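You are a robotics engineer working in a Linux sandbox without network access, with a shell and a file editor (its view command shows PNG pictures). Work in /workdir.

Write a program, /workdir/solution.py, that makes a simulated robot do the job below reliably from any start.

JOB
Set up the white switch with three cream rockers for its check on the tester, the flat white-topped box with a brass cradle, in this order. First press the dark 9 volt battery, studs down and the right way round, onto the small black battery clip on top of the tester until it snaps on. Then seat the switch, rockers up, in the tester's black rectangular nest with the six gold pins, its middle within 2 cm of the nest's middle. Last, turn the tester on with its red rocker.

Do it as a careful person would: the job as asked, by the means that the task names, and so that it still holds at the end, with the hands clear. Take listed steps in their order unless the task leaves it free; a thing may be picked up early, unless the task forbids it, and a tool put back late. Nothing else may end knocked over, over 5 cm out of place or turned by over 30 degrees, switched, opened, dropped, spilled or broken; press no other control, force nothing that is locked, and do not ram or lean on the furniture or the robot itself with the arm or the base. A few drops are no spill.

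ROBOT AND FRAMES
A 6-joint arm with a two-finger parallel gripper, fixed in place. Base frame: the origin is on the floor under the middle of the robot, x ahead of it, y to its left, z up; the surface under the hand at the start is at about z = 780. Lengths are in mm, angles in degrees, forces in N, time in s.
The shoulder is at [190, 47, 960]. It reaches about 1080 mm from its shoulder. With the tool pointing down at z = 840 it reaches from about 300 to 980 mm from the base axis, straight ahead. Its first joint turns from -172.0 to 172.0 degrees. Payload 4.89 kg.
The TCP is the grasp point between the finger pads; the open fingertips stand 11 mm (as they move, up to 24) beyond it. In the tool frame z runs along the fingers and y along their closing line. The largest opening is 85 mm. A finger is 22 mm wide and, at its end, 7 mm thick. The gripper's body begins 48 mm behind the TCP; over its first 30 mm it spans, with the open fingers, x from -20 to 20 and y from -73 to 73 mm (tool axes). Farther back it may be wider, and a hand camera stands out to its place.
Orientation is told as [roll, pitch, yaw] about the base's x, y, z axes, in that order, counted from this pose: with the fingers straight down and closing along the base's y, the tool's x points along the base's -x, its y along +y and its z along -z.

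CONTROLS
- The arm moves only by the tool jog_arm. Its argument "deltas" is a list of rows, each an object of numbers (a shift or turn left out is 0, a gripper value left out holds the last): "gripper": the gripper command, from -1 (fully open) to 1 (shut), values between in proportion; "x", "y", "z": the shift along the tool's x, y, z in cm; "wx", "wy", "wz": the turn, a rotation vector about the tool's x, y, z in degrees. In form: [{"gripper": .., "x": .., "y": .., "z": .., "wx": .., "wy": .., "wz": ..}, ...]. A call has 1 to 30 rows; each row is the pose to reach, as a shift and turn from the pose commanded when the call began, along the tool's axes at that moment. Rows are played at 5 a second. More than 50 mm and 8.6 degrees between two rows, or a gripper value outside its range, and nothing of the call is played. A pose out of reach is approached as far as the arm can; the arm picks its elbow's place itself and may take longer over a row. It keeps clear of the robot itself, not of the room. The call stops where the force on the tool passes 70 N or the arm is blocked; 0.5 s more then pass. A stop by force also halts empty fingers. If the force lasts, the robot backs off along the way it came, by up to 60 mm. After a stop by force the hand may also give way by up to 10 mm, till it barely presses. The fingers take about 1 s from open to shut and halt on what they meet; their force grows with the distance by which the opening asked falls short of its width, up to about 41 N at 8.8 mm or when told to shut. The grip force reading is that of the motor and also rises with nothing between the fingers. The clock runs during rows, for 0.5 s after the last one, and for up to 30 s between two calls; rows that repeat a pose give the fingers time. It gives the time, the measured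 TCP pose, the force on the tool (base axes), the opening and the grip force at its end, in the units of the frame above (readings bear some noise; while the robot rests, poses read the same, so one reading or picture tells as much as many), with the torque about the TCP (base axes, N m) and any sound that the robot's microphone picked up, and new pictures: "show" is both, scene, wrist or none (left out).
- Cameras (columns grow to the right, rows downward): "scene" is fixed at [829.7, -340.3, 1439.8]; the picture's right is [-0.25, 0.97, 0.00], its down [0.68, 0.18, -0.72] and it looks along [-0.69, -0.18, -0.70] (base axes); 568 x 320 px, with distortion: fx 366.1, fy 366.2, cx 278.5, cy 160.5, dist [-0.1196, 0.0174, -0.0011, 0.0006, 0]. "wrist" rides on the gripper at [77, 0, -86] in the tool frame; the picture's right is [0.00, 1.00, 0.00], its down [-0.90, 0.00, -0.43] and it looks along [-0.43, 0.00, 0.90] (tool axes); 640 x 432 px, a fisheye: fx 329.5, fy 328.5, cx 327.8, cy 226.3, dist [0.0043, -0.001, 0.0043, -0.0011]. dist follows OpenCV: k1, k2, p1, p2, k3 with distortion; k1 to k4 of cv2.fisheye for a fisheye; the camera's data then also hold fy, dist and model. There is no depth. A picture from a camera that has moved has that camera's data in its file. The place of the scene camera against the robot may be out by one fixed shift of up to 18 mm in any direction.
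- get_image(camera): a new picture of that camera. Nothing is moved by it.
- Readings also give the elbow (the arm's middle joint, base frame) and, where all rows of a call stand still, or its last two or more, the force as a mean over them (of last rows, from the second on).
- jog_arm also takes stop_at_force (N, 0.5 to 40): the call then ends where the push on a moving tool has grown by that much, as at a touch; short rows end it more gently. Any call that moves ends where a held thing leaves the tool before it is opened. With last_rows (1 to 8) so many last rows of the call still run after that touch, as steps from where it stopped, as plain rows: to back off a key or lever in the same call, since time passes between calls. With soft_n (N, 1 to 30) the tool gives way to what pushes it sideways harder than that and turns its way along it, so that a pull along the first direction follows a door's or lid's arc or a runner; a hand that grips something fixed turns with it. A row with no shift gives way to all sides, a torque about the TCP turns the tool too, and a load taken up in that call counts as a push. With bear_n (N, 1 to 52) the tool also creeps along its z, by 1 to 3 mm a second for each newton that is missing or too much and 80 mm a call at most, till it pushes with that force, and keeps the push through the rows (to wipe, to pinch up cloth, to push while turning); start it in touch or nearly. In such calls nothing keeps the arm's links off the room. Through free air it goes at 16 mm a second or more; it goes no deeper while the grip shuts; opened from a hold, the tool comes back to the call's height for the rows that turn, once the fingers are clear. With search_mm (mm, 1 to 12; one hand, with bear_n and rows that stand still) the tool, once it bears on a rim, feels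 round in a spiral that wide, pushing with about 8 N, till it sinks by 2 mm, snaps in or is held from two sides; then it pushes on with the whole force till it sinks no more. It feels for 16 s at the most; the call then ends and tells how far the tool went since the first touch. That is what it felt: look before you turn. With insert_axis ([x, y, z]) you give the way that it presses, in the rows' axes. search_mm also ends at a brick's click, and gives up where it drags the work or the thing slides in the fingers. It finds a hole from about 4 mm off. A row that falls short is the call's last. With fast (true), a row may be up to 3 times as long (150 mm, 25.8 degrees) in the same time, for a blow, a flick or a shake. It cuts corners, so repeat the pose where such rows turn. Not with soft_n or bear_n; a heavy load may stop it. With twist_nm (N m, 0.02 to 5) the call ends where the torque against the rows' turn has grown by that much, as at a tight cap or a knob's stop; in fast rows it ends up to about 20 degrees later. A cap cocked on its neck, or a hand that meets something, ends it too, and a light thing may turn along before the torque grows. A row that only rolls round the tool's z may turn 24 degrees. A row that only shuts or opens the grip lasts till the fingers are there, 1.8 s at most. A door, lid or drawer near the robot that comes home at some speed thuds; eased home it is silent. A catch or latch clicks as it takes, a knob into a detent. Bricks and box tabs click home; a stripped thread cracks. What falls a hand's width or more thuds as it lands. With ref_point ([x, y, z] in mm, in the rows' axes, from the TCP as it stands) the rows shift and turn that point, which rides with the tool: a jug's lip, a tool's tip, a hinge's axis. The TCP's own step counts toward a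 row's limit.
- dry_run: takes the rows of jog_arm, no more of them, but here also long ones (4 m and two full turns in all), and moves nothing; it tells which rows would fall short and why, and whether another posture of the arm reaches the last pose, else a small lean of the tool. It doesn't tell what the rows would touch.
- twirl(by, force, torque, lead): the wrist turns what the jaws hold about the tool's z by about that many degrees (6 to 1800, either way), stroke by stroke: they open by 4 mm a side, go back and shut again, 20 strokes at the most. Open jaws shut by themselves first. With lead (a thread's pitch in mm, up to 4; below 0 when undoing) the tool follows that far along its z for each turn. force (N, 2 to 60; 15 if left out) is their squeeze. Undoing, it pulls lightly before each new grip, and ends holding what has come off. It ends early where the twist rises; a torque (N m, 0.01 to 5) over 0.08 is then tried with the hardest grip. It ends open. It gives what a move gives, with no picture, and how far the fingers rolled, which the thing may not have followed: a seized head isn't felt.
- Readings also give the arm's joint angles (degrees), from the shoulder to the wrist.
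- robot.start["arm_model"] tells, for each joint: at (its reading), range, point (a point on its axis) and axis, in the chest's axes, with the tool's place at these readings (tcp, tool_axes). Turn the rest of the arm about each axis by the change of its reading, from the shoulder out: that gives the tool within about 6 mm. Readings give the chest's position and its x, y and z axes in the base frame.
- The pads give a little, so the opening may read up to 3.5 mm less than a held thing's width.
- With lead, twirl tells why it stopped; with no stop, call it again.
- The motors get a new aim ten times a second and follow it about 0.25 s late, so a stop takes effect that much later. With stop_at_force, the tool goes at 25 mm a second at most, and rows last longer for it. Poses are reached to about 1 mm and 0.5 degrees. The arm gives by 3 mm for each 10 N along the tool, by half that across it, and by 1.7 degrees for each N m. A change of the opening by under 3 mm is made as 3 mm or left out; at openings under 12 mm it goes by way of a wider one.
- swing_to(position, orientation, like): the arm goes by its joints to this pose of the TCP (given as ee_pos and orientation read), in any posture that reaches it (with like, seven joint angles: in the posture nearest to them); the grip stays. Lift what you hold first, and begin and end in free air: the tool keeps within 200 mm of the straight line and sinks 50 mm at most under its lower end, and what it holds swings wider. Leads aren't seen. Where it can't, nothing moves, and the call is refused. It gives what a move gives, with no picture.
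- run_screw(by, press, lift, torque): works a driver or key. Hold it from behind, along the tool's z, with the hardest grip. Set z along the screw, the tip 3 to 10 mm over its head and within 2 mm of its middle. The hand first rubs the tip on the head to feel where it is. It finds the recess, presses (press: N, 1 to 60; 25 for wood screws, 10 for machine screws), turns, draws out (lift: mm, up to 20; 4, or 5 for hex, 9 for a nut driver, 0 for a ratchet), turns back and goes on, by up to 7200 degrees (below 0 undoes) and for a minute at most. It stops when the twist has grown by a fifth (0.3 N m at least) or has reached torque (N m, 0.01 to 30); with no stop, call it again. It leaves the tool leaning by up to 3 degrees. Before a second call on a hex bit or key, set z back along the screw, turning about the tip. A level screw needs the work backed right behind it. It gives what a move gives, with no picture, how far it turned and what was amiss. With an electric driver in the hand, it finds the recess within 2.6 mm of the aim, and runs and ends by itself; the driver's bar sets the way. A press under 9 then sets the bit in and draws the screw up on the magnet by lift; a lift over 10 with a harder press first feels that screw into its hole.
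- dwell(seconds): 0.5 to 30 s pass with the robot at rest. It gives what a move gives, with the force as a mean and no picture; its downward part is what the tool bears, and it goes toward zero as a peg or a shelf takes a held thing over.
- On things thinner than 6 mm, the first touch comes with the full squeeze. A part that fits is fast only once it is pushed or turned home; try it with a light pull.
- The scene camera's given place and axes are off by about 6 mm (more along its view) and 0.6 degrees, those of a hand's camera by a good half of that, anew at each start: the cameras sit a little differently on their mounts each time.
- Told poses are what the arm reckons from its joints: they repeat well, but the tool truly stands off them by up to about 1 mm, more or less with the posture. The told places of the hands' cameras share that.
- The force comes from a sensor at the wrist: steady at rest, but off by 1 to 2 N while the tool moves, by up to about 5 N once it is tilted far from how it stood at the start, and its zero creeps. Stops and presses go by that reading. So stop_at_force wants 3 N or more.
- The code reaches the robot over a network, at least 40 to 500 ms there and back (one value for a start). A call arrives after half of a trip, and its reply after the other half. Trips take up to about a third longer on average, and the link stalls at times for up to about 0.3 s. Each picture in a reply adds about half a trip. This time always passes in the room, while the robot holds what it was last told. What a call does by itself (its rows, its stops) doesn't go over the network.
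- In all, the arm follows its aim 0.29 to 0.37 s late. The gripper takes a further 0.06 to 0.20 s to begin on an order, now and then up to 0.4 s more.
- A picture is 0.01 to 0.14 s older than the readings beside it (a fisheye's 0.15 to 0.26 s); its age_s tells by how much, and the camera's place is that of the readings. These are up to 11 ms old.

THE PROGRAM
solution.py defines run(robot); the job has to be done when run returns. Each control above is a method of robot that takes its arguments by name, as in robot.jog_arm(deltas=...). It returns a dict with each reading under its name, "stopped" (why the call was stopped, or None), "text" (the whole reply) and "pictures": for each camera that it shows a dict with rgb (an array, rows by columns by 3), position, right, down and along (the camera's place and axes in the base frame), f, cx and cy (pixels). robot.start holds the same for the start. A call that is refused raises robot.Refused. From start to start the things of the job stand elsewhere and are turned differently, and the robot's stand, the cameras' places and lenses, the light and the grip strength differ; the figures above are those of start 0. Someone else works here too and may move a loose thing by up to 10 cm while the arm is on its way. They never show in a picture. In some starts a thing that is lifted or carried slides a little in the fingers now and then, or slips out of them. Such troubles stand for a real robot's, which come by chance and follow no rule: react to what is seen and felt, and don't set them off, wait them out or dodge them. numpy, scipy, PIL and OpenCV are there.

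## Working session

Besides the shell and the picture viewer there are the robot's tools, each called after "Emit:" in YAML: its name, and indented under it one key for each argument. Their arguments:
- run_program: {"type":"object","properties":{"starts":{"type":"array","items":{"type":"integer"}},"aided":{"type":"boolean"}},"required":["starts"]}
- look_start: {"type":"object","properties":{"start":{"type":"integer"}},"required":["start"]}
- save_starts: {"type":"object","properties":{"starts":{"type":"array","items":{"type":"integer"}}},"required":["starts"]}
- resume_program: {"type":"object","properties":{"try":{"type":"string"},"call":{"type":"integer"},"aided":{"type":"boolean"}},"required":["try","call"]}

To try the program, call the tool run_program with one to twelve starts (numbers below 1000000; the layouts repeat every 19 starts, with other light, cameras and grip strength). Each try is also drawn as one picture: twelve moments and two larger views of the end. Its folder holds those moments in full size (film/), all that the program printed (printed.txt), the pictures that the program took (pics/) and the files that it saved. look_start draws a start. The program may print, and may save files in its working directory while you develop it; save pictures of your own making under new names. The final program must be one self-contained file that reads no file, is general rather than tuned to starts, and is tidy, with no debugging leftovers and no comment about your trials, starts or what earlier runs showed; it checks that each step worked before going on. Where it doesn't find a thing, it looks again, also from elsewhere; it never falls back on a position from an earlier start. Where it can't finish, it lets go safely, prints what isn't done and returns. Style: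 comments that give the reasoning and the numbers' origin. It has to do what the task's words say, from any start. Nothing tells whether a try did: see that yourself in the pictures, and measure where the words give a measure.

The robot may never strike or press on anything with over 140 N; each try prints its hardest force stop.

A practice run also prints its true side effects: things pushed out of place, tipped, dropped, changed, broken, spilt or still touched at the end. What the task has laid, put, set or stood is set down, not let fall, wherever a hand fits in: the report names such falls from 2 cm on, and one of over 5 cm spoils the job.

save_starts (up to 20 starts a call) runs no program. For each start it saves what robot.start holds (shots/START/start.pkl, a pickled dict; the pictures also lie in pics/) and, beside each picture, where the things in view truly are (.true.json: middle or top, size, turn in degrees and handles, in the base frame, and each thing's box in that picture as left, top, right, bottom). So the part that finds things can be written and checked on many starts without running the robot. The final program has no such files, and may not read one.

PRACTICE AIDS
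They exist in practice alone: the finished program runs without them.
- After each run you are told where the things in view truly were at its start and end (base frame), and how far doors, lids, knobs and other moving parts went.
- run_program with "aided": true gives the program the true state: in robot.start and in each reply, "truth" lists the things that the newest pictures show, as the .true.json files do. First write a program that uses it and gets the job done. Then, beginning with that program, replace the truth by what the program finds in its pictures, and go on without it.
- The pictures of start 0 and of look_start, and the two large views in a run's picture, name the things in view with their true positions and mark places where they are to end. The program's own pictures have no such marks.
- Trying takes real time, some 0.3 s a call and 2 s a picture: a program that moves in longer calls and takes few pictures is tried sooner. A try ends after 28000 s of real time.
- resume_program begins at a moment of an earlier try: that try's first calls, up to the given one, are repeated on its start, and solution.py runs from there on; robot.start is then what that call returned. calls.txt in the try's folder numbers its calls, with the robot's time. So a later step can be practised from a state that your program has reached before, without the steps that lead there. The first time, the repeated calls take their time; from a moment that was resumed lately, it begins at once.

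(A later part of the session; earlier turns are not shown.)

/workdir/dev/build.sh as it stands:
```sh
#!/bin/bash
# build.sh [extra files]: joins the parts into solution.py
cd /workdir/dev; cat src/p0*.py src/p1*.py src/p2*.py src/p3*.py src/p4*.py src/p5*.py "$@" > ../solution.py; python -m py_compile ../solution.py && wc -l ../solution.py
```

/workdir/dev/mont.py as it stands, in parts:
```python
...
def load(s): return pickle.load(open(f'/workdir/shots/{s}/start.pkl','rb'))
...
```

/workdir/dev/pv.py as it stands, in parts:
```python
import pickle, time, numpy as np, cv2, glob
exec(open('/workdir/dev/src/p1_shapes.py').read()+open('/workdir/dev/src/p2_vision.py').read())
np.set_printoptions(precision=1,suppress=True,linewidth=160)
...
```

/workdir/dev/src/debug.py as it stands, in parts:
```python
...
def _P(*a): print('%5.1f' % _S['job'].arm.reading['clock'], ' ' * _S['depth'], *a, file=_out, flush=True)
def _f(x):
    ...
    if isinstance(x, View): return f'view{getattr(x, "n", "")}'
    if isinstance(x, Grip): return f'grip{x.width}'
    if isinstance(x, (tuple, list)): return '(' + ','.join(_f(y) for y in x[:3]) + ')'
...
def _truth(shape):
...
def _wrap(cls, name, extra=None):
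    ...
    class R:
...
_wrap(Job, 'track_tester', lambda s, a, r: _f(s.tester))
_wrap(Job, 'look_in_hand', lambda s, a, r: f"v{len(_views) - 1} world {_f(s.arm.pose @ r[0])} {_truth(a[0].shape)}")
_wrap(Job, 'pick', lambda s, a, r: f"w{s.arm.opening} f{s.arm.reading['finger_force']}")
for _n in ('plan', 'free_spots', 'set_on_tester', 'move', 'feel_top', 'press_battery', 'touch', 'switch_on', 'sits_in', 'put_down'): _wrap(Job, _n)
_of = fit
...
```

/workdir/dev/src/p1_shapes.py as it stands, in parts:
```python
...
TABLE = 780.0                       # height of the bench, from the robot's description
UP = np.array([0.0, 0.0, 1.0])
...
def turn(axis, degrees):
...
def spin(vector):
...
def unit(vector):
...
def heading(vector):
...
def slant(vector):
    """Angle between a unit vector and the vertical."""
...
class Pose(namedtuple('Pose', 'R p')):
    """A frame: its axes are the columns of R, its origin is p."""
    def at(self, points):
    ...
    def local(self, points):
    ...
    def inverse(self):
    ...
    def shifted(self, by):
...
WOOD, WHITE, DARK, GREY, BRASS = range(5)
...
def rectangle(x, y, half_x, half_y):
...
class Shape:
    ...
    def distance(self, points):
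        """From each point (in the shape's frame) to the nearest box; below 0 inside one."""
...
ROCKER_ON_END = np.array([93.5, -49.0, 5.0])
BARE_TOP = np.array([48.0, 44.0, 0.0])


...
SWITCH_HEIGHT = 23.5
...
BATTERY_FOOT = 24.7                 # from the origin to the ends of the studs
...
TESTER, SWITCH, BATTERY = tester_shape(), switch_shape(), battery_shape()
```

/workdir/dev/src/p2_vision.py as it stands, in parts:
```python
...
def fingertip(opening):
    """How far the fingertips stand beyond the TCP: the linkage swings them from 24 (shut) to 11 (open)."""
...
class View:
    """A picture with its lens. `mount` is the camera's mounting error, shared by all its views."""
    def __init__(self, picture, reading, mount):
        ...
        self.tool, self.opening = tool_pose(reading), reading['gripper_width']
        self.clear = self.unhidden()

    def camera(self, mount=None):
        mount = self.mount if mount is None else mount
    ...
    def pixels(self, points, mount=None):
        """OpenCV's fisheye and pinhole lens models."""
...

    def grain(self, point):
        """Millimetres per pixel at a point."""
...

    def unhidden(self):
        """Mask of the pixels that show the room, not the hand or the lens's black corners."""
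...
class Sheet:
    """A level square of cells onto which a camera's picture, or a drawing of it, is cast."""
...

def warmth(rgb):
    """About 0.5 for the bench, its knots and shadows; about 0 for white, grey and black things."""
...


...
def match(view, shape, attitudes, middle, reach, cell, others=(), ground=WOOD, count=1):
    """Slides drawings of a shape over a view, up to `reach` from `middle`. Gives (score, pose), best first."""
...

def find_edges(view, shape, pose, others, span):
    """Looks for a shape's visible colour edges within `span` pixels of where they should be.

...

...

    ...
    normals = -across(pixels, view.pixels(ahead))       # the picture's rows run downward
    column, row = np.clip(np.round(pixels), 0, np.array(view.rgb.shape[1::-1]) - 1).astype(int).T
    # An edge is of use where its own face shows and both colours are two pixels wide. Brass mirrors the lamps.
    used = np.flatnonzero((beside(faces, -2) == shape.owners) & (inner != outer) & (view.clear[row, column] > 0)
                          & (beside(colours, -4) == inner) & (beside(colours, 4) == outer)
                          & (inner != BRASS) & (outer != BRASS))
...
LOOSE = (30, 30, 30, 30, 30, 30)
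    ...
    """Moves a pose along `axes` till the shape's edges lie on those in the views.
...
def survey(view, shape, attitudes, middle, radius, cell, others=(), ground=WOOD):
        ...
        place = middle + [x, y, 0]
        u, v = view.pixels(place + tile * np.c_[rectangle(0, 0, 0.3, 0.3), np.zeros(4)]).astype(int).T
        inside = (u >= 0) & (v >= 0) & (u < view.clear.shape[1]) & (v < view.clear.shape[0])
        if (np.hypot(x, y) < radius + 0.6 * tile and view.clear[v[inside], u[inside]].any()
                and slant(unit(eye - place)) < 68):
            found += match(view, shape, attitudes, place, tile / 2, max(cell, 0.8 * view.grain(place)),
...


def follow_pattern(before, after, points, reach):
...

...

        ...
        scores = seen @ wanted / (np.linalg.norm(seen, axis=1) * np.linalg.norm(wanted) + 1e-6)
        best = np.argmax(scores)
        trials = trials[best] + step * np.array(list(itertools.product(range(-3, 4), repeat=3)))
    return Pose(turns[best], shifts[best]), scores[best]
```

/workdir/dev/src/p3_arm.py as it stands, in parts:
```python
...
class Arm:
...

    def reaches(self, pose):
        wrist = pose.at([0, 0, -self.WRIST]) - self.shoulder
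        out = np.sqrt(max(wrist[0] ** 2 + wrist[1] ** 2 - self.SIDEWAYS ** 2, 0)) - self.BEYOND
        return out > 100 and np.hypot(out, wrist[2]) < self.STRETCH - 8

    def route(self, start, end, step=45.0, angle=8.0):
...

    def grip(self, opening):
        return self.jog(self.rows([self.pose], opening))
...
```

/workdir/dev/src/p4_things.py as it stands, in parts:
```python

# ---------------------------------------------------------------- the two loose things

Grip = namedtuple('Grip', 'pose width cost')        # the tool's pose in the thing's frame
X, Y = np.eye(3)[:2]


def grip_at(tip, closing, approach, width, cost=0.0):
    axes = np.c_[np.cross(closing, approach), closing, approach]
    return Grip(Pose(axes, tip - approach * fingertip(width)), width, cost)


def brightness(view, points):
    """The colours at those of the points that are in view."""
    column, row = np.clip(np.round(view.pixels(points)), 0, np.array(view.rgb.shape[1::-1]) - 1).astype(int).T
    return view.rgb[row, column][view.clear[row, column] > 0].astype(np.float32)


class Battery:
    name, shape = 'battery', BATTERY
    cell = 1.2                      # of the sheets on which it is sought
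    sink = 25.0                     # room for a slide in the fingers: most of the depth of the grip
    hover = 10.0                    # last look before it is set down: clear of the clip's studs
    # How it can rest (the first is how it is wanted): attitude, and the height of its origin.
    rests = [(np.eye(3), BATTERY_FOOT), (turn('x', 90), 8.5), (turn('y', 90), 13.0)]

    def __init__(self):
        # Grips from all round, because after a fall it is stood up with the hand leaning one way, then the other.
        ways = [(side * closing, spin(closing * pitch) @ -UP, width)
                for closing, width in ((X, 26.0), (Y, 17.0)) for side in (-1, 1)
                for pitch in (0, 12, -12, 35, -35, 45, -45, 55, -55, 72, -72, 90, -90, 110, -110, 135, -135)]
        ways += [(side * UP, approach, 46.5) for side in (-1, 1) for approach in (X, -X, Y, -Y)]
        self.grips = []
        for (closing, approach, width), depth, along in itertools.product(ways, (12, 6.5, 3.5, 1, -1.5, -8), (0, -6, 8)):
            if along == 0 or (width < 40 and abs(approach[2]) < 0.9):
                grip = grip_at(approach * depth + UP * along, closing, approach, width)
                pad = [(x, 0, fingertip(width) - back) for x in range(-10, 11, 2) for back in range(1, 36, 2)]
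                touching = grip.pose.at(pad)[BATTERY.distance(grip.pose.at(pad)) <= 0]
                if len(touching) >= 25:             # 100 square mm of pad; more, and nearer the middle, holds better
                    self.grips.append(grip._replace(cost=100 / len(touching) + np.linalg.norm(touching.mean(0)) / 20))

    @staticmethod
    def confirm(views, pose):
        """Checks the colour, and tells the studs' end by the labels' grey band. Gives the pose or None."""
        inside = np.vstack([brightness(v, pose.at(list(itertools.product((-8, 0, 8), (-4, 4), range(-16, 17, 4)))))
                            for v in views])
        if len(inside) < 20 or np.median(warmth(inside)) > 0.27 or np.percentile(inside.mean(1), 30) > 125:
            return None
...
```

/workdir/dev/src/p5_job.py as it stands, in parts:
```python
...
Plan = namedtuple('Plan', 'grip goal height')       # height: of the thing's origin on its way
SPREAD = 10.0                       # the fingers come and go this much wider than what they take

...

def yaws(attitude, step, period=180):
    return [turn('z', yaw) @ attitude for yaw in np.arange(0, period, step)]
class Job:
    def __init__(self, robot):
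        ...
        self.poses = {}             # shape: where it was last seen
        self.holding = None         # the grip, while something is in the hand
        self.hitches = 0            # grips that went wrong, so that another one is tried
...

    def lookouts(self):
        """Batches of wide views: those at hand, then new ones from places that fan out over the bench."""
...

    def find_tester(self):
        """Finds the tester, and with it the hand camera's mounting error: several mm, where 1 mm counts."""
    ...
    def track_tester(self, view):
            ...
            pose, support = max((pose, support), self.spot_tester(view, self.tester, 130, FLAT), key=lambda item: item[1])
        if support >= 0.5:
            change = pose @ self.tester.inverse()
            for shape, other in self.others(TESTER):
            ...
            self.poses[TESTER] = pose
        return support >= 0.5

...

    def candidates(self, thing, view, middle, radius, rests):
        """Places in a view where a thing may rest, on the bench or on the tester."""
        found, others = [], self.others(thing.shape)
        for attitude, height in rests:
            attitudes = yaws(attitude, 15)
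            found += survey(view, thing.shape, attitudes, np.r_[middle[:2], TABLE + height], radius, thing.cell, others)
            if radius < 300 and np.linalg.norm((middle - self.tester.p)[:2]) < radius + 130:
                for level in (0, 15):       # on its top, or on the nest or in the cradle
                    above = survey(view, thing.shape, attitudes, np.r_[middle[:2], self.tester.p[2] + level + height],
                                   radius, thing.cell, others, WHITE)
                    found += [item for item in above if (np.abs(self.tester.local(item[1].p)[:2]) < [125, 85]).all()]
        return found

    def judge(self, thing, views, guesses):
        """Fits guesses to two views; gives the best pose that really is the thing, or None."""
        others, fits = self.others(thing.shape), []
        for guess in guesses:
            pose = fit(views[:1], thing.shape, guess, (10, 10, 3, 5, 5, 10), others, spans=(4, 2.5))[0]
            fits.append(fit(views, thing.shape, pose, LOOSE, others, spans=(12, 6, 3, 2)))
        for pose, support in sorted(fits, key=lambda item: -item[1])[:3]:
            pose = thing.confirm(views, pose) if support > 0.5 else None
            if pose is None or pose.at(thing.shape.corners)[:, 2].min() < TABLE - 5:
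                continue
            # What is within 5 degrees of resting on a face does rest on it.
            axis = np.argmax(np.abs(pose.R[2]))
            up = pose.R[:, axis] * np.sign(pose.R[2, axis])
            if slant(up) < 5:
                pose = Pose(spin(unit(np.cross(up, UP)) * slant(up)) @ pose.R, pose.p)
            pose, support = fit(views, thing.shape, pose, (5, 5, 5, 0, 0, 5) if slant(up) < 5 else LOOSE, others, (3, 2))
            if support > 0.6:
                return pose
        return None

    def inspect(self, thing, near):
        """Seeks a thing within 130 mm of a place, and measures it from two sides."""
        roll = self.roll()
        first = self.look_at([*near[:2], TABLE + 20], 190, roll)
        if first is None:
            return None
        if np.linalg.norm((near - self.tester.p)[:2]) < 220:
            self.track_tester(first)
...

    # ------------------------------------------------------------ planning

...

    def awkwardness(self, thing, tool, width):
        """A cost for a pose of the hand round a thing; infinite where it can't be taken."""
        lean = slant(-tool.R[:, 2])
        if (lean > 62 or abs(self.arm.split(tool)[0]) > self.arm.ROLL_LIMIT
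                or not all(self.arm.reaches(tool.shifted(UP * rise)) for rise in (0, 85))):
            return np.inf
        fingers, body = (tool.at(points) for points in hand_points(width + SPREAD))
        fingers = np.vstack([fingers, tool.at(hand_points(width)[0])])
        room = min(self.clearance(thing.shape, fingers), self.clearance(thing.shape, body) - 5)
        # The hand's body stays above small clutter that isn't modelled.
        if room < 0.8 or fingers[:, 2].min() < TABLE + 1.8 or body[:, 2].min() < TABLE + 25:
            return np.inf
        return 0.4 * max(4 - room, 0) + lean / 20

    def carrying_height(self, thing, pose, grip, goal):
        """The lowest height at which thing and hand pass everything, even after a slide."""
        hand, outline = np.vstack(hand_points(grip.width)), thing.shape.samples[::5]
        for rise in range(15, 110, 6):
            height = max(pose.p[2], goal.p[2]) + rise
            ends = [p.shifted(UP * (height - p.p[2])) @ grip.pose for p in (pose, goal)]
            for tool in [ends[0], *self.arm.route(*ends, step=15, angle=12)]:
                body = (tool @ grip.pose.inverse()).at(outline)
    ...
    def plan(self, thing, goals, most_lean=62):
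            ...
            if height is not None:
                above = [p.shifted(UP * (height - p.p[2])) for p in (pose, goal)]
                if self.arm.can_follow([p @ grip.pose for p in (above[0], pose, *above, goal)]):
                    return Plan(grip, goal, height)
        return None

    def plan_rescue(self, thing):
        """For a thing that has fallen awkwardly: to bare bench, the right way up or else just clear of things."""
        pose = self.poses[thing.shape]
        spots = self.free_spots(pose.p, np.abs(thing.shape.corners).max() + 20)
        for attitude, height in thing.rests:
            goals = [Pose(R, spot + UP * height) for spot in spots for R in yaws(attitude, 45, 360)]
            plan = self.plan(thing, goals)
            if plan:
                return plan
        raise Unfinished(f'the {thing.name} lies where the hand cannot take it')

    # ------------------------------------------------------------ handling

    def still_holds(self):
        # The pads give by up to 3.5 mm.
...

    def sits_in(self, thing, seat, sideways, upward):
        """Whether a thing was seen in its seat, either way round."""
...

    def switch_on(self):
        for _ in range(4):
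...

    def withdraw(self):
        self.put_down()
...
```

```bash
cd /workdir/dev && cp -r src src_v1 && python - <<'EOF'
def edit(p, pairs):
    s=open(p).read()
    for a,b in pairs:
        assert s.count(a)==1, (p,a,s.count(a))
        s=s.replace(a,b)
    open(p,'w').write(s)
edit('src/p1_shapes.py',[("BARE_TOP = np.array([48.0, 44.0, 0.0])\n","READY_LAMP = np.array([56.0, -48.3, 3.0])\nBARE_TOP = np.array([48.0, 44.0, 0.0])\n")])
edit('src/p2_vision.py',[
("""        self.clear = self.unhidden()
""","""        self.clear = self.unhidden()
        self.wood = cv2.medianBlur((warmth(self.rgb.astype(np.float32)) > WOOD_WARMTH).astype(np.uint8), 3) * self.clear
"""),
("""    def grain(self, point):""","""    def index(self, points):
        \"\"\"Rows and columns of points; those outside the picture land on its border, which counts as hidden.\"\"\"
        return tuple(np.clip(np.round(self.pixels(points))[:, ::-1], 0, np.array(self.clear.shape) - 1).astype(int).T)

    def colours(self, points):
        \"\"\"The colours at those of the points that are in view.\"\"\"
        index = self.index(points)
        return self.rgb[index][self.clear[index] > 0].astype(np.float32)

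    def grain(self, point):"""),
("""def warmth(rgb):""","""WOOD_WARMTH = 0.27


def warmth(rgb):"""),
("""    column, row = np.clip(np.round(pixels), 0, np.array(view.rgb.shape[1::-1]) - 1).astype(int).T
""",""),
("(view.clear[row, column] > 0)\n","(view.clear[view.index(points)] > 0)\n"),
("""        u, v = view.pixels(place + tile * np.c_[rectangle(0, 0, 0.3, 0.3), np.zeros(4)]).astype(int).T
        inside = (u >= 0) & (v >= 0) & (u < view.clear.shape[1]) & (v < view.clear.shape[0])
        if (np.hypot(x, y) < radius + 0.6 * tile and view.clear[v[inside], u[inside]].any()
                and slant(unit(eye - place)) < 68):""","""        shown = view.clear[view.index(place + tile * np.c_[rectangle(0, 0, 0.3, 0.3), np.zeros(4)])].any()
        if shown and np.hypot(x, y) < radius + 0.6 * tile and slant(unit(eye - place)) < 68:"""),
("""        best = np.argmax(scores)
""","""        # A shift along the line of sight hardly shows; but things slide down, not sideways.
        best = np.argmax(scores - 0.006 * np.sum((shifts @ after.tool.R[:2].T) ** 2, axis=1))
"""),
])
edit('src/p3_arm.py',[
("""    def reaches(self, pose):
        wrist = pose.at([0, 0, -self.WRIST]) - self.shoulder
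        out = np.sqrt(max(wrist[0] ** 2 + wrist[1] ** 2 - self.SIDEWAYS ** 2, 0)) - self.BEYOND
        return out > 100 and np.hypot(out, wrist[2]) < self.STRETCH - 8
""","""    def wrist_joints(self, pose):
        \"\"\"The middles of the three housings behind the hand; the last is the forearm's end.\"\"\"
        wrist = pose.at([0, 0, -self.WRIST])
        across = turn('z', self.bearing(wrist))[:, 1]
        bend = wrist - self.BEYOND * unit(np.cross(pose.R[:, 2], across))
        return np.array([wrist, bend, bend - self.SIDEWAYS * across])

    def reaches(self, pose):
        wrist, _, forearm = self.wrist_joints(pose) - self.shoulder
        return np.linalg.norm(wrist[:2]) > 240 and np.linalg.norm(forearm) < self.STRETCH - 8
"""),
("""    def grip(self, opening):""","""    @staticmethod
    def backed_off(pose):
        \"\"\"Drawn back along the tool till the open fingers are above everything.\"\"\"
        return pose.shifted(-pose.R[:, 2] * max(45, (TRAVEL_HEIGHT - 15 - pose.p[2]) / -pose.R[2, 2]))

    def grip(self, opening):"""),
])
open('src/p4_things.py','w').write('''

# ---------------------------------------------------------------- the two loose things

Grip = namedtuple('Grip', 'pose width cost leave')  # the tool's pose in the thing's frame; the opening to let go
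Hold = namedtuple('Hold', 'grip pose view')         # the thing's pose in the hand when it was gripped; the view then
X, Y = np.eye(3)[:2]
SPREAD = 10.0                       # the fingers come and go this much wider than what they take


def grip_at(tip, closing, approach, width, cost=0.0):
    axes = np.c_[np.cross(closing, approach), closing, approach]
    return Grip(Pose(axes, tip - approach * fingertip(width)), width, cost, width + SPREAD)


def sound_grips(shape, grips):
    """Those of the grips that get 100 square mm of pad on a shape and otherwise keep off it."""
    for grip in grips:
        pad = grip.pose.at([(x, grip.width / 2 - 1, fingertip(grip.width) - back)
                            for x in range(-10, 11, 2) for back in range(1, 36, 2)])
        touching = pad[shape.distance(pad) <= 0]
        hand = grip.pose.at(np.vstack(hand_points(grip.width + SPREAD)))
        if len(touching) >= 25 and shape.distance(hand).min() > 1:
            # More pad, and nearer the middle, holds better.
            off_middle = np.linalg.norm(np.cross(touching.mean(0) - shape.middles[0], grip.pose.R[:, 1]))
            yield grip._replace(cost=100 / len(touching) + off_middle / 20)


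class Battery:
    name, shape = 'battery', BATTERY
    sink = 25.0                     # room for a slide in the fingers: most of the depth of the grip
    hover = 10.0                    # last look before it is set down: clear of the clip's studs
    # How it can rest (the first is how it is wanted): attitude, and the height of its origin.
    rests = [(np.eye(3), BATTERY_FOOT), (turn('x', 90), 8.5), (turn('y', 90), 13.0)]
    layovers = rests                # how to leave it on the bench for a new grip, best first

    def __init__(self):
        # Grips from all round, because after a fall it is stood up with the hand leaning one way, then the other.
        ways = [(side * closing, spin(closing * pitch) @ -UP, width)
                for closing, width in ((X, 26.0), (Y, 17.0)) for side in (-1, 1)
                for pitch in (0, 12, -12, 35, -35, 45, -45, 55, -55, 72, -72, 90, -90, 110, -110, 135, -135)]
        ways += [(side * UP, approach, 46.5) for side in (-1, 1) for approach in (X, -X, Y, -Y)]
        self.grips = list(sound_grips(BATTERY, [
            grip_at(approach * depth + UP * along, closing, approach, width)
            for (closing, approach, width), depth, along in itertools.product(ways, (12, 6.5, 3.5, 1, -1.5, -8), (0, -6, 8))
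            if along == 0 or (width < 40 and abs(approach[2]) < 0.9)]))

    @staticmethod
    def confirm(views, pose):
        """Checks the colour, and tells the studs' end by the labels' grey band. Gives the pose or None."""
        core = pose.at(list(itertools.product((-8, 0, 8), (-4, 4), range(-16, 17, 4))))
        inside = np.vstack([view.colours(core) for view in views])
        if len(inside) < 20 or np.median(warmth(inside)) > WOOD_WARMTH or np.percentile(inside.mean(1), 30) > 125:
            return None
        band = 0.0
        for view, side in itertools.product(views, (-1, 1)):
            facing = unit(pose.local(view.camera().p) - Y * side * 8.2)[1] * side
            ends = [view.colours(pose.at([(x, side * 8.2, end * z) for x in range(-9, 10, 2) for z in (13, 15.5, 18)]))
                    for end in (-1, 1)]
            if facing > 0.15 and min(map(len, ends)) > 15:
                # The band is bright all over, whereas print leaves dark gaps.
                low, high = (np.percentile(end.mean(1), 25) + 20 for end in ends)
                band += facing * np.log(low / high)
        return pose if band > -0.08 else pose @ Pose(turn('x', 180), np.zeros(3))

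    def in_hand(self, hold, view, others):
        """Its pose between the pads, by its outline; None where that doesn't show."""
        pose, axes = view.tool @ hold.pose, view.tool.R
        attitudes = [spin(axes[:, 1] * pitch) @ pose.R for pitch in (-12, -6, 0, 6, 12)]
        # If the hand has leaned over since, what slid down then lies sideways now.
        sideways = 2 + 0.7 * self.sink * np.linalg.norm(axes[2] - hold.view.tool.R[2])
        found = [item for slide in np.arange(0, self.sink + 8, 3)
                 for item in match(view, BATTERY, attitudes, pose.p - UP * slide, sideways, 0.8, others, WHITE)]
        guesses = [Pose(p.R, p.p - axes[:, 1] * ((p.p - pose.p) @ axes[:, 1])) for _, p in best_first(found)[:4]]
        fits = [fit([view], BATTERY, guess, (1, 0.5, 5, 0.7, 3, 0.5), others, (4, 2.5, 2), axes)
                for guess in [pose] + guesses]
        best = max(range(len(fits)), key=lambda k: fits[k][1] + (0.08 if k == 0 else 0))    # mostly it hasn't slid
        return view.tool.inverse() @ fits[best][0] if fits[best][1] > 0.35 else None


class Switch:
    name, shape = 'switch', SWITCH
    sink = 12.0
    hover = 19.0                    # its body is then clear of the nest's walls
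    rests = [(np.eye(3), SWITCH_HEIGHT), (turn('y', 180), 6.5)]
    # The hand can't turn it right over. But set on the plate's end, or half-way onto its side, it tips face up.
    layovers = [(R, -(SWITCH.corners @ R[2]).min()) for R in
                [np.eye(3)] + [turn(axis, side * tilt) for axis, tilt in (('y', 25), ('y', 40), ('x', 45), ('x', 70),
                                                                          ('x', 80)) for side in (-1, 1)] + [rests[1][0]]]
    face = np.array([(x, y, 1.2 * (abs(y) < 29)) for x in np.arange(-26, 27, 1.3) for y in np.arange(-37, 38, 1.3)])

    def __init__(self):
        # Across the plate, 26 mm or more from its middle: there the fingers pass the nest's guide tabs.
        self.grips = [grip_at(Y * along + approach * depth / -approach[2], side * X, approach, 58.0,
                              (17 - depth) / 4 + abs(abs(along) - 26) / 8)
                      for side in (-1, 1) for along in (26, -26, 31, -31, 10, -10) for depth in (17, 12, 7)
                      for approach in (spin(X * pitch) @ -UP for pitch in (0, 8, -8, 16, -16, 25, -25, 40, -40))]
        # By the body, for when it lies on its face or side. The fingers open wide to let the plate tip past them.
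        ways = [(side * X, spin(X * end * pitch) @ UP, 44.0, Y * end * along) for side in (-1, 1) for end in (-1, 1)
                for pitch in (0, 45, 52, 59) for along in (-8, 0, 8)]
        ways += [(side * Y, spin(Y * end * pitch) @ UP, 56.0, 0) for side in (-1, 1) for end in (-1, 1)
                 for pitch in (45, 60, 75, 90)]
        self.grips += [grip._replace(leave=OPEN) for grip in sound_grips(SWITCH, [
            grip_at(along - UP * under, closing, approach, width)
            for closing, approach, width, along in ways for under in (7, 11, 15, 19)])]

    @staticmethod
    def confirm(views, pose):
        """Checks that rockers and screws show just where the pose has them face the camera."""
        for view in views:
            facing = unit(pose.local(view.camera().p))[2]
            face_up = pose.R if facing > 0 else pose.R @ turn('y', 180)
            face = match(view, SWITCH, [face_up], pose.p, 1.5, 0.7, ground=WHITE)[0][0]
            if abs(facing) > 0.5 and (face > 0.3) == (facing > 0):
                return pose
        return None

    def in_hand(self, hold, view, others):
        """Its pose between the pads, by the pattern of its face: its white outline is lost against the tester."""
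        if hold.pose.R[2, 2] > -0.5:
            return None
        motion, score = follow_pattern(hold.view, view, hold.pose.at(self.face), self.sink + 6)
        return motion @ hold.pose if score > 0.5 else None
''')
edit('src/p2_vision.py',[("""def find_edges(view""","""def best_first(found):
    return sorted(found, key=lambda item: -item[0])


def distinct(found, apart):
    \"\"\"The best of each cluster of (score, pose), best first.\"\"\"
    kept = []
    for score, pose in best_first(found):
        if all(np.linalg.norm((pose.p - other.p)[:2]) > apart for _, other in kept):
            kept.append((score, pose))
    return kept


def find_edges(view""")])
s=open('src/p5_job.py').read()
def between(a,b,new):
    global s
    i=s.index(a); j=s.index(b,i); s=s[:i]+new+s[j:]
between("SPREAD = 10.0","def yaws","""ANY_ATTITUDE = Rotation.random(700, random_state=0).as_matrix()     # one lies within about 12 degrees of any other


""")
between("    def lookouts(self):","    def find_tester",'''    def lookouts(self, near=None):
        """Batches of wide views: those at hand or one over `near`, then from places that fan out over the bench."""
        middle = self.tester.p if TESTER in self.poses else self.home.p
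        points = [self.arm.shoulder + turn('z', heading(middle - self.arm.shoulder) + swing) @ X * out for swing, out
                  in ((0, 560), (-30, 560), (0, 760), (-25, 760), (30, 560), (25, 760), (-55, 620))]
        if near is None:
            yield self.wide_views
        for point in points if near is None else [near] + points:
            views = [self.look_at([*point[:2], TABLE], 300, 0, ahead=40), self.look('scene')]
            yield [view for view in views if view]

''')
s=s.replace("""        if support >= 0.5:
            change""","""        if support > 0.45:
            change""").replace("return support >= 0.5","return support > 0.45")
between("    def candidates(self","    # ------------------------------------------------------------ planning",'''    def candidates(self, thing, view, middle, radius, rests):
        """Places in a view where a thing may rest, on the bench or on the tester."""
        found, others = [], self.others(thing.shape)
        for attitude, height in rests:
            attitudes = yaws(attitude, 15)
            found += survey(view, thing.shape, attitudes, np.r_[middle[:2], TABLE + height], radius, 1.2, others)
            if radius < 300 and np.linalg.norm((middle - self.tester.p)[:2]) < radius + 130:
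                for level in (0, 15):       # on its top, or on the nest or in the cradle
                    above = survey(view, thing.shape, attitudes, np.r_[middle[:2], self.tester.p[2] + level + height],
                                   radius, 1.2, others, WHITE)
                    found += [item for item in above if (np.abs(self.tester.local(item[1].p)[:2]) < [125, 85]).all()]
        return found

    def tumbled(self, thing, views, place):
        """Guesses for a thing that leans on something near a place, at any angle and at an unknown height."""
        shape, others = thing.shape, self.others(thing.shape)
        cell = np.abs(shape.corners).max() / 22
        found = [match(views[0], shape, [R], place, 12 * cell, cell, others, GREY)[0] for R in ANY_ATTITUDE]
        guesses = []
        for _, guess in best_first(found)[:20]:
            pose, support = fit(views[:1], shape, guess, (10, 10, 3, 15, 15, 15), others, (8, 5, 3, 2))
            ray = unit(pose.p - views[0].camera().p)
            score, pose = best_first([match(views[1], shape, [pose.R], pose.p + ray * depth, 3, cell, others, GREY)[0]
                                      for depth in range(-44, 45, 4)])[0]
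            guesses.append((score + support, pose))
        return [pose for _, pose in best_first(guesses)[:8]]

    def judge(self, thing, views, guesses):
        """Fits guesses to two views; gives the best pose that really is the thing, or None."""
        others, fits = self.others(thing.shape), []
        for guess in guesses:
            pose = fit(views[:1], thing.shape, guess, (10, 10, 3, 5, 5, 10), others, spans=(4, 2.5))[0]
            fits.append(fit(views, thing.shape, pose, LOOSE, others, spans=(12, 6, 3, 2)))
        for pose, support in sorted(fits, key=lambda item: -item[1])[:3]:
            pose = thing.confirm(views, pose) if support > 0.5 else None
            if pose is None or pose.at(thing.shape.corners)[:, 2].min() < TABLE - 5:
                continue
            # What is within 5 degrees of resting on a face does rest on it.
            axis = np.argmax(np.abs(pose.R[2]))
            up = pose.R[:, axis] * np.sign(pose.R[2, axis])
            if slant(up) < 5:
                pose = Pose(spin(unit(np.cross(up, UP)) * slant(up)) @ pose.R, pose.p)
            pose, support = fit(views, thing.shape, pose, (5, 5, 5, 0, 0, 5) if slant(up) < 5 else LOOSE, others, (3, 2))
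            if support > 0.6:
                return pose
        return None

    def inspect(self, thing, near, fallen):
        """Seeks a thing within 130 mm of a place, and measures it from two sides."""
        roll = self.roll()
        first = self.look_at([*near[:2], TABLE + 20], 190, roll)
        if first is None:
            return None
        if np.linalg.norm((near - self.tester.p)[:2]) < 220:
            self.track_tester(first)
        found = self.candidates(thing, first, near, 130, thing.rests)
        for score, best in distinct(found, 40)[:3]:
            second = self.look_at(best.p, 100, roll - np.copysign(80, roll)) if score > 0.3 else None
            if second is None:
                continue
            views = [first, second]
            guesses = [pose for _, pose in best_first(found) if np.linalg.norm((pose.p - best.p)[:2]) < 40]
            pose = self.judge(thing, views, guesses[:6])
            if pose is None and fallen:
                pose = self.judge(thing, views, self.tumbled(thing, views, best.p))
            if pose is not None:
                return pose
        return None

    def places(self, thing, near):
        """Where to seek a thing, in order: where it was left or lost, then wherever wide views suggest."""
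        if near is not None:
            yield near
            if np.linalg.norm((near - self.tester.p)[:2]) < 220:
                yield self.tester.p
        for views in self.lookouts(near):
            rests = thing.rests[:1] if views is self.wide_views else thing.rests
            found = [item for view in views for item in self.candidates(thing, view, self.arm.shoulder, 1000, rests)]
            yield from (pose.p for score, pose in distinct(found, 90)[:3] if score > 0.45)

    def find(self, thing, near=None):
        self.poses.pop(thing.shape, None)
        for place in self.places(thing, near):
            pose = self.inspect(thing, place, fallen=near is not None and np.linalg.norm((place - near)[:2]) < 250)
            if pose is not None:
                self.poses[thing.shape] = pose
                return pose
        raise Unfinished(f'the {thing.name} was not found')

    def free_spots(self, near, room):
        """Some places near by, on bare wood with this much room round them and at an easy reach."""
        view = self.look_at([*near[:2], TABLE], 280, self.roll(), ahead=30)
        if view is None:
            return []
        self.wide_views.append(view)
        sheet = Sheet(view, [*near[:2], TABLE], 260, 3.0)
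        points = sheet.points()
        wood = self.seen_free(points.reshape(-1, 3)).reshape(points.shape[:2]).astype(np.uint8)
        clear = cv2.distanceTransform(np.pad(wood, 1), cv2.DIST_L2, 5)[1:-1:5, 1:-1:5].ravel() * sheet.cell
        points = points[::5, ::5].reshape(-1, 3)
        clear = np.minimum(clear, TESTER.distance(self.tester.local(points)))
        out = np.linalg.norm((points - self.arm.shoulder)[:, :2], axis=1)
        merit = np.minimum(clear, 2 * room) - np.linalg.norm((points - near)[:, :2], axis=1) / 2
        good = np.flatnonzero((clear > room) & (out > 430) & (out < 820))
        return [pose.p for _, pose in distinct([(merit[k], Pose(np.eye(3), points[k])) for k in good], 60)[:3]]

    def seen_free(self, points):
        """Whether bare bench has shown through each point, so that no clutter stands there."""
        return np.any([view.wood[view.index(points)] for view in self.wide_views], axis=0)

''')
between("    def awkwardness(self","    def carrying_height",'''    def awkwardness(self, thing, tool, width):
        """A cost for a pose of the hand round a thing; infinite where it can't be taken."""
        lean = slant(-tool.R[:, 2])
        if lean > 62:
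            return np.inf
        fingers, body = (tool.at(points) for points in hand_points(width + SPREAD))
        fingers = np.vstack([fingers, tool.at(hand_points(width)[0])])
        body = np.vstack([body, self.arm.wrist_joints(tool) - UP * 60])
        if (fingers[:, 2].min() < TABLE + 1.8 or body[:, 2].min() < TABLE + 20
                or abs(self.arm.split(tool)[0]) > self.arm.ROLL_LIMIT
                or not (self.arm.reaches(tool) and self.arm.reaches(self.arm.backed_off(tool)))):
            return np.inf
        room = min(self.clearance(thing.shape, fingers), self.clearance(thing.shape, body) - 5)
        if room < 0.8:
            return np.inf
        # The bench's clutter isn't modelled, so a hand that leans low is better kept where it is seen to be bare.
        low = body[body[:, 2] < TABLE + 100]
        doubt = np.sum(~self.seen_free(low) * (TABLE + 100 - low[:, 2])) / 200 if lean > 30 and len(low) else 0
        return 0.4 * max(4 - room, 0) + lean / 20 + doubt

''')
between("                above = [p.shifted","    # ------------------------------------------------------------ handling",'''                above = [p.shifted(UP * (height - p.p[2])) for p in (pose, goal)]
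                path = [p @ grip.pose for p in (pose, *above, goal)]
                if self.arm.can_follow([self.arm.backed_off(path[0]), *path, self.arm.backed_off(path[-1])]):
                    return Plan(grip, goal, height)
        return None

    def plan_layover(self, thing):
        """For a thing that has fallen awkwardly: to bare bench, the right way up or else just clear of things."""
        pose = self.poses[thing.shape]
        spots = self.free_spots(pose.p, np.abs(thing.shape.corners).max() + 20)
        for attitude, height in thing.layovers:
            plan = self.plan(thing, [Pose(R, spot + UP * height) for spot in spots for R in yaws(attitude, 45, 360)])
            if plan:
                return plan
        raise Unfinished(f'the {thing.name} lies where the hand cannot take it')

''')
between("    def still_holds(self):","    def sits_in",'''    def holds(self):
        """Whether the thing is still in the grip that it was taken with; the pads give by up to 3.5 mm."""
        return self.hold is not None and abs(self.arm.opening - self.hold.grip.width) < 5

    def pick(self, thing, grip):
        """Takes a thing, after a last look that it is still there; tells whether it is held."""
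        pose = self.poses[thing.shape]
        back = self.arm.backed_off(pose @ grip.pose)
        self.arm.travel(back, OPEN)
        now, support = fit([self.look()], thing.shape, pose, (3, 3, 0, 0, 0, 3), self.others(thing.shape), axes=back.R)
        if support > 0.4 and np.linalg.norm(now.p - pose.p) < 4:
            tool = now @ grip.pose
            self.arm.grip(grip.width + SPREAD)
            if self.arm.go(tool, step=5, rest=1, stop_at_force=5):
                error = self.arm.pose.local(tool.p) * [1, 0, 1]     # along y the fingers centre it
                self.arm.grip(0)
                self.hold = Hold(grip, grip.pose.inverse().shifted(error), self.look())
                if self.holds():
                    return True
                self.release()
            self.arm.go(back, step=15)
        self.hitches += 1
        return False

    def release(self):
        """Opens just enough, and draws the fingers back clear."""
        self.arm.grip(min(max(self.hold.grip.leave, self.arm.opening + SPREAD), OPEN))
        self.hold = None
        self.arm.go(self.arm.backed_off(self.arm.pose), step=12)

    def put_down(self):
        """Lowers whatever is still between the fingers onto what is under it."""
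        if self.hold is not None:
            self.arm.jog([{}] * 5)          # time for empty fingers to shut
            if self.arm.opening > 4:
                tool = self.arm.pose
                self.arm.go(tool.shifted(UP * (TABLE + 20 - tool.p[2])), step=3, stop_at_force=4)
                self.release()
            self.hold = None

    def carry(self, goal, height):
        """Lifts the held thing to a height and takes it over a goal; tells whether it is still held."""
        lifted, arrived = (pose.shifted(UP * (height - pose.p[2])) @ self.hold.pose.inverse()
                           for pose in (self.arm.pose @ self.hold.pose, goal))
        return self.arm.go(lifted, step=20) and self.holds() and self.arm.go(arrived, step=30, rest=2) and self.holds()

    def set_down(self, thing, goal, on_tester):
        """Brings the held thing down into its goal, and tells whether it got there.

        On the way it looks how the thing has slid in the fingers, and where the tester is now.
        """
        seat, held, seen = self.tester.inverse() @ goal, self.hold.pose, not on_tester
        nudges = [0 * X, 0 * X, 1.2 * Y, -1.2 * Y, 1.2 * X, -1.2 * X] if on_tester else [0 * X] * 2
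        for _ in range(10):
            view = self.look()
            held = thing.in_hand(self.hold, view, self.others(thing.shape)) or held
            self.poses[thing.shape] = view.tool @ held
            if on_tester:
                seen = self.track_tester(view) or seen
                goal = self.tester @ seat.shifted(nudges[0])
            place = goal @ held.inverse()
            hover, off = place.shifted(UP * thing.hover), (view.tool @ held).p - goal.p
            if not seen:
                self.arm.go(self.arm.pose.shifted(UP * max(120 - off[2], 0)), rest=2)
            elif np.linalg.norm(off[:2]) > 12 and on_tester:
                # The tester was moved: go over it at a height that clears all on it.
                high = UP * (thing.sink + 55)
                if self.arm.go(self.arm.pose.shifted(UP * max(high[2] - off[2], 0))):
                    self.arm.go(place.shifted(high), step=30, rest=2)
            elif off[2] > thing.hover + 6:
                self.arm.go(hover, step=5, rest=2, stop_at_force=4)
            elif self.arm.go(hover, step=5, rest=1) and self.arm.settle(hover):
                touched = self.arm.feel_down(place, 10)
                if self.holds() and touched and self.arm.pose.p[2] < place.p[2] + 4:
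                    return True
                nudges.pop(0)               # it stands on a rim, or has slid on the way down
                self.arm.go(self.arm.pose.shifted(UP * thing.hover), step=10, rest=2)
            if not (self.holds() and nudges):
                break
        return False

    def move(self, thing, seats):
        """One try at bringing a thing to one of its seats on the tester, or to where that can be done.

        Gives whether the hand set it into a seat, and about where it is now.
        """
        start = self.poses[thing.shape]
        direct = self.plan(thing, [self.tester @ seat for seat in seats], most_lean=30)
        grip, goal, height = direct or self.plan_layover(thing)
        if not self.pick(thing, grip):
            return False, start.p
        done = landed = self.carry(goal, height) and self.set_down(thing, goal, on_tester=direct is not None)
        if not done and self.holds():
            self.hitches += 1               # back to where it stood, for a fresh look and another grip
            landed = self.carry(start, height) and self.set_down(thing, start, on_tester=False)
        where = (self.arm.pose @ self.hold.pose).p
        if landed:
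            self.release()
        else:
            self.put_down()
        return done and direct is not None, where

''')
s=s.replace("self.holding = None         # the grip, while something is in the hand","self.hold = None            # while something is in the hand")
between("    def switch_on(self):","    def withdraw",'''    def lamp_is_lit(self):
        """Dark, the READY lamp is 0.55 times as bright as the white round it; lit, 0.9 times."""
        view = self.look_at_tester(READY_LAMP)
        rings = [[READY_LAMP + turn('z', angle) @ X * radius for angle in range(0, 360, 20)] for radius in (1, 7)]
        lamp, white = (view.colours(self.tester.at(ring)).sum(1) for ring in rings)
        return len(lamp) > 0 and len(white) > 0 and np.median(lamp) > 0.72 * np.median(white)

    def switch_on(self):
        self.arm.sounds.clear()
        for _ in range(4):
            # With the fingers' width across the rocker, they miss the cradle's wall.
            pressed = self.arm.heard('click') or self.touch(self.tester.at(ROCKER_ON_END), self.tester.yaw + 90)
            for force in (5, 9, 14, 21, 30, 42):            # a switch takes up to 40 N
                if pressed and not self.arm.heard('click'):
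                    self.arm.bear(force)
            self.rise()
            if self.lamp_is_lit() and pressed:
                return
        raise Unfinished('the READY lamp stays dark')

''')
open('src/p5_job.py','w').write(s)
edit('src/debug.py',[
("""_wrap(Job, 'look_in_hand', lambda s, a, r: f"v{len(_views) - 1} world {_f(s.arm.pose @ r[0])} {_truth(a[0].shape)}")""",
"""for _c in (Battery, Switch): _wrap(_c, 'in_hand', lambda s, a, r: f"moved {_f(a[0].pose.inverse() @ r)} world {_f(a[1].tool @ r)} {_truth(s.shape)}" if r else _truth(s.shape))
_ofp = follow_pattern
def follow_pattern(*a):
    r = _ofp(*a); _P('  pattern %.2f' % r[1]); return r"""),
("'set_on_tester', ","'set_down', 'carry', 'lamp_is_lit', 'tumbled', "),
("    if isinstance(x, Grip):","    if isinstance(x, Hold): return ''\n    if isinstance(x, Grip):"),
])
EOF
./build.sh src/debug.py && cat > sol.py <<'EOF'
import pickle, time, glob, sys
exec(''.join(open(f).read() for f in sorted(glob.glob('/workdir/dev/src/p*.py'))))
np.set_printoptions(precision=1,suppress=True,linewidth=160)
B,S,TE='9 volt battery','white triple switch','continuity tester'
def loadviews(run):
    out=[]
    for d in pickle.load(open(glob.glob(f'/workdir/runs/{run}*/views.pkl')[0],'rb')):
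        pic={**d['pic'],'rgb':cv2.imdecode(d['pic']['rgb'],1)}
        v=View(pic,d['reading'],d['mount']); v.poses={{B:BATTERY,S:SWITCH,TE:TESTER}[n]:Pose(*p) for n,p in d['poses'].items()}; v.truth=d['truth']; v.clock=d['reading']['clock']
        out.append(v)
    return out
def f(x): return None if x is None else f'<{x.p} y{x.yaw:.1f} t{slant(x.R[:, 2]):.1f}>'
class Fake:
    Refused=Exception
    def __init__(s,n=1): s.start=pickle.load(open(f'/workdir/shots/{n}/start.pkl','rb'))
    def dry_run(s,**k): return {'text':''}
def overlay(v,items,behind=(),sc=1.5,crop=None):
    im=v.rgb[...,::-1].copy()
    im=cv2.resize(im,None,fx=sc,fy=sc,interpolation=cv2.INTER_CUBIC)
    for sh,p in items:
        u,px,n,o=find_edges(v,sh,p,behind,2.5)
        for q,k in zip(px,o): cv2.circle(im,tuple(((q+.5)*sc-.5).round().astype(int)),1,(0,255,0) if abs(k)<1.2 else (0,0,255),-1)
    if crop:
        u,w=((v.pixels(items[-1][1].p)+.5)*sc).astype(int); im=cv2.copyMakeBorder(im,*[crop]*4,0); u=np.clip(u,0,im.shape[1]-2*crop); w=np.clip(w,0,im.shape[0]-2*crop); im=im[w:w+2*crop,u:u+2*crop]
    return im
def sheetof(ims,n,out='/workdir/dev/a.png'):
    ims=list(ims)
    while len(ims)%n: ims.append(ims[0]*0)
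    cv2.imwrite(out,np.vstack([np.hstack(ims[i:i+n]) for i in range(0,len(ims),n)]))
EOF
cat > x1.py <<'EOF'
from sol import *
t=time.time(); J=Job(Fake()); print(len(J.battery.grips),len(J.switch.grips),time.time()-t)
V=loadviews('013'); J.poses=dict(V[28].poses)
found=J.candidates(J.switch,V[28],np.array([402.8,-649.7,863.7]),130,J.switch.rests)
for sc,b in distinct(found,40)[:3]: print(round(sc,2),f(b))
b=distinct(found,40)[0][1]
for k in (29,30,31):
    t=time.time(); b=distinct(found,40)[k-29][1]; g=J.tumbled(J.switch,[V[28],V[k]],b.p); print([f(x) for x in g[:3]],time.time()-t); print(f(J.judge(J.switch,[V[28],V[k]],g)),time.time()-t)
EOF
python x1.py
```

```text
1388 ../solution.py
1042 492 0.8666906356811523
0.53 <[ 440.  -592.4  822.5] y-75.0 t180.0>
0.49 <[ 365.6 -634.1  837.5] y-45.0 t180.0>
0.48 <[ 423.2 -659.3  822.5] y-15.0 t180.0>
['<[ 478.7 -564.3  784.7] y-59.3 t51.8>', '<[ 488.8 -558.1  784.5] y112.4 t73.6>', '<[ 416.8 -554.8  841.7] y27.4 t69.0>'] 4.584537506103516
None 4.866936922073364
['<[ 382.3 -607.6  861.3] y53.6 t94.8>', '<[ 387.7 -598.4  798.9] y142.5 t100.7>', '<[ 389.8 -600.8  837.5] y-108.2 t87.4>'] 4.650773525238037
None 4.984541177749634
['<[ 399.6 -652.6  842.4] y67.5 t13.0>', '<[ 399.3 -655.7  817.9] y-111.8 t170.6>', '<[ 427.9 -666.8  814.5] y-39.7 t94.4>'] 4.755789279937744
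<[ 400.7 -647.8  846.1] y67.7 t13.7> 5.324955224990845
```

```bash
cd /workdir/dev && cat > x2.py <<'EOF'
from sol import *
J=Job(Fake()); V=loadviews('013'); J.poses=dict(V[28].poses); v=V[28]
P=V[45].poses[SWITCH]
o=J.others(SWITCH)
for g in (WHITE,GREY,DARK,WOOD):
  for oo in (o,()):
    print(g,len(oo),[round(match(v,SWITCH,[R],P.p,6,1.2,oo,g)[0][0],2) for R in (P.R,turn('z',P.yaw),turn('z',P.yaw)@turn('y',180))], 'best false',
      [[ (round(s,2),np.round(p.p[:2]-P.p[:2]).tolist()) for s,p in distinct(survey(v,SWITCH,yaws(A,15),np.r_[P.p[:2],840],130,1.2,oo,g),30)[:2]] for A,_ in J.switch.rests])
sheetof([overlay(V[28],[(SWITCH,P)],o,sc=3,crop=300),overlay(V[31],[(SWITCH,P)],o,sc=2,crop=300)],2)
EOF
python x2.py
```

```text
1 2 [0.45, 0.35, 0.39] best false [[(0.2, [111.0, -111.0]), (0.18, [1.0, 1.0])], [(0.49, [-36.0, 12.0]), (0.46, [116.0, -126.0])]]
1 0 [0.77, 0.59, 0.61] best false [[(0.26, [61.0, 66.0]), (0.25, [-28.0, -4.0])], [(0.68, [18.0, 92.0]), (0.65, [69.0, 74.0])]]
3 2 [0.33, 0.27, 0.25] best false [[(0.17, [1.0, 0.0]), (0.15, [-79.0, -49.0])], [(0.21, [49.0, 118.0]), (0.21, [-85.0, 58.0])]]
3 0 [0.61, 0.49, 0.45] best false [[(0.26, [2.0, 0.0]), (0.2, [11.0, 51.0])], [(0.32, [-10.0, 4.0]), (0.29, [50.0, 120.0])]]
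2 2 [0.26, 0.21, 0.18] best false [[(0.17, [37.0, 191.0]), (0.15, [-79.0, -49.0])], [(0.19, [49.0, 118.0]), (0.19, [-14.0, 180.0])]]
2 0 [0.48, 0.38, 0.32] best false [[(0.21, [2.0, -1.0]), (0.21, [46.0, 100.0])], [(0.27, [68.0, 88.0]), (0.23, [-16.0, 180.0])]]
0 2 [0.24, 0.19, 0.15] best false [[(0.15, [124.0, -104.0]), (0.14, [-7.0, 84.0])], [(0.21, [98.0, -117.0]), (0.19, [-8.0, 84.0])]]
0 0 [0.44, 0.35, 0.26] best false [[(0.27, [36.0, -2.0]), (0.26, [-25.0, 23.0])], [(0.36, [35.0, -2.0]), (0.31, [-25.0, 23.0])]]
```

View /workdir/dev/a.png

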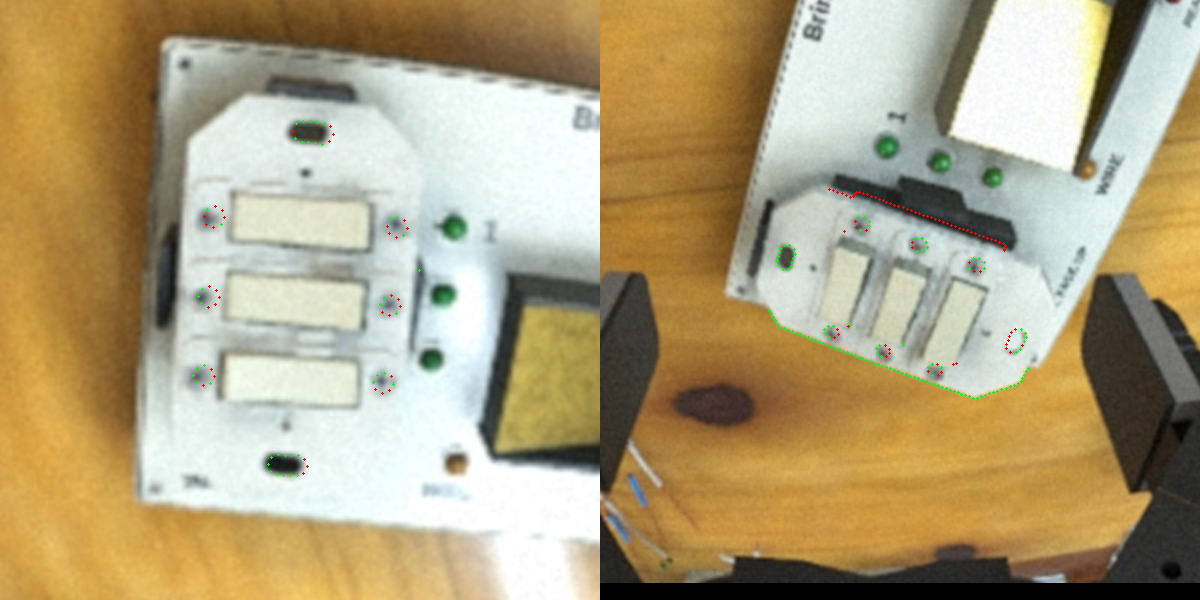

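```bash
cd /workdir/dev && cat > x3.py <<'EOF'
from sol import *
V=loadviews('013')
held=Pose(turn('z',90)@turn('x',180),np.array([-25.7,0,2.3]))
ims=[]
for i,h in ((23,held),(47,held.shifted([52.2,0,0]))):
  for z in (0,1.8):
    v=V[i]; P=v.tool@h
    xs=np.arange(-32,32,.2); ys=np.arange(-54,54,.2); gx,gy=np.meshgrid(xs,ys)
    u,w=np.moveaxis(v.pixels(P.at(np.stack([gx,gy,gx*0+z],-1))).astype(np.float32),-1,0)
    im=cv2.remap(v.rgb[...,::-1].copy(),u,w,cv2.INTER_CUBIC)
    def c(x,y): return (int(round((x+32)*5)),int(round((y+54)*5)))
    for s in (-1,1):
        for y in (-19.6,0,19.6):
            cv2.circle(im,c(s*22.4,y+s*.5),13,(0,0,255),1); cv2.rectangle(im,c(-17.3,y-6),c(17.3,y+6),(0,255,0),1)
        cv2.rectangle(im,c(-5,s*41.7-2.7),c(5,s*41.7+2.7),(255,0,0),1)
    half=np.array([[29, -38], [29, 38], [16, 50], [-16, 50]]); cv2.polylines(im,[np.array([c(*p) for p in np.vstack([half,-half])])],True,(255,0,0),1)
    ims.append(im)
sheetof(ims,4)
EOF
python x3.py
```

```text
(no output)
```

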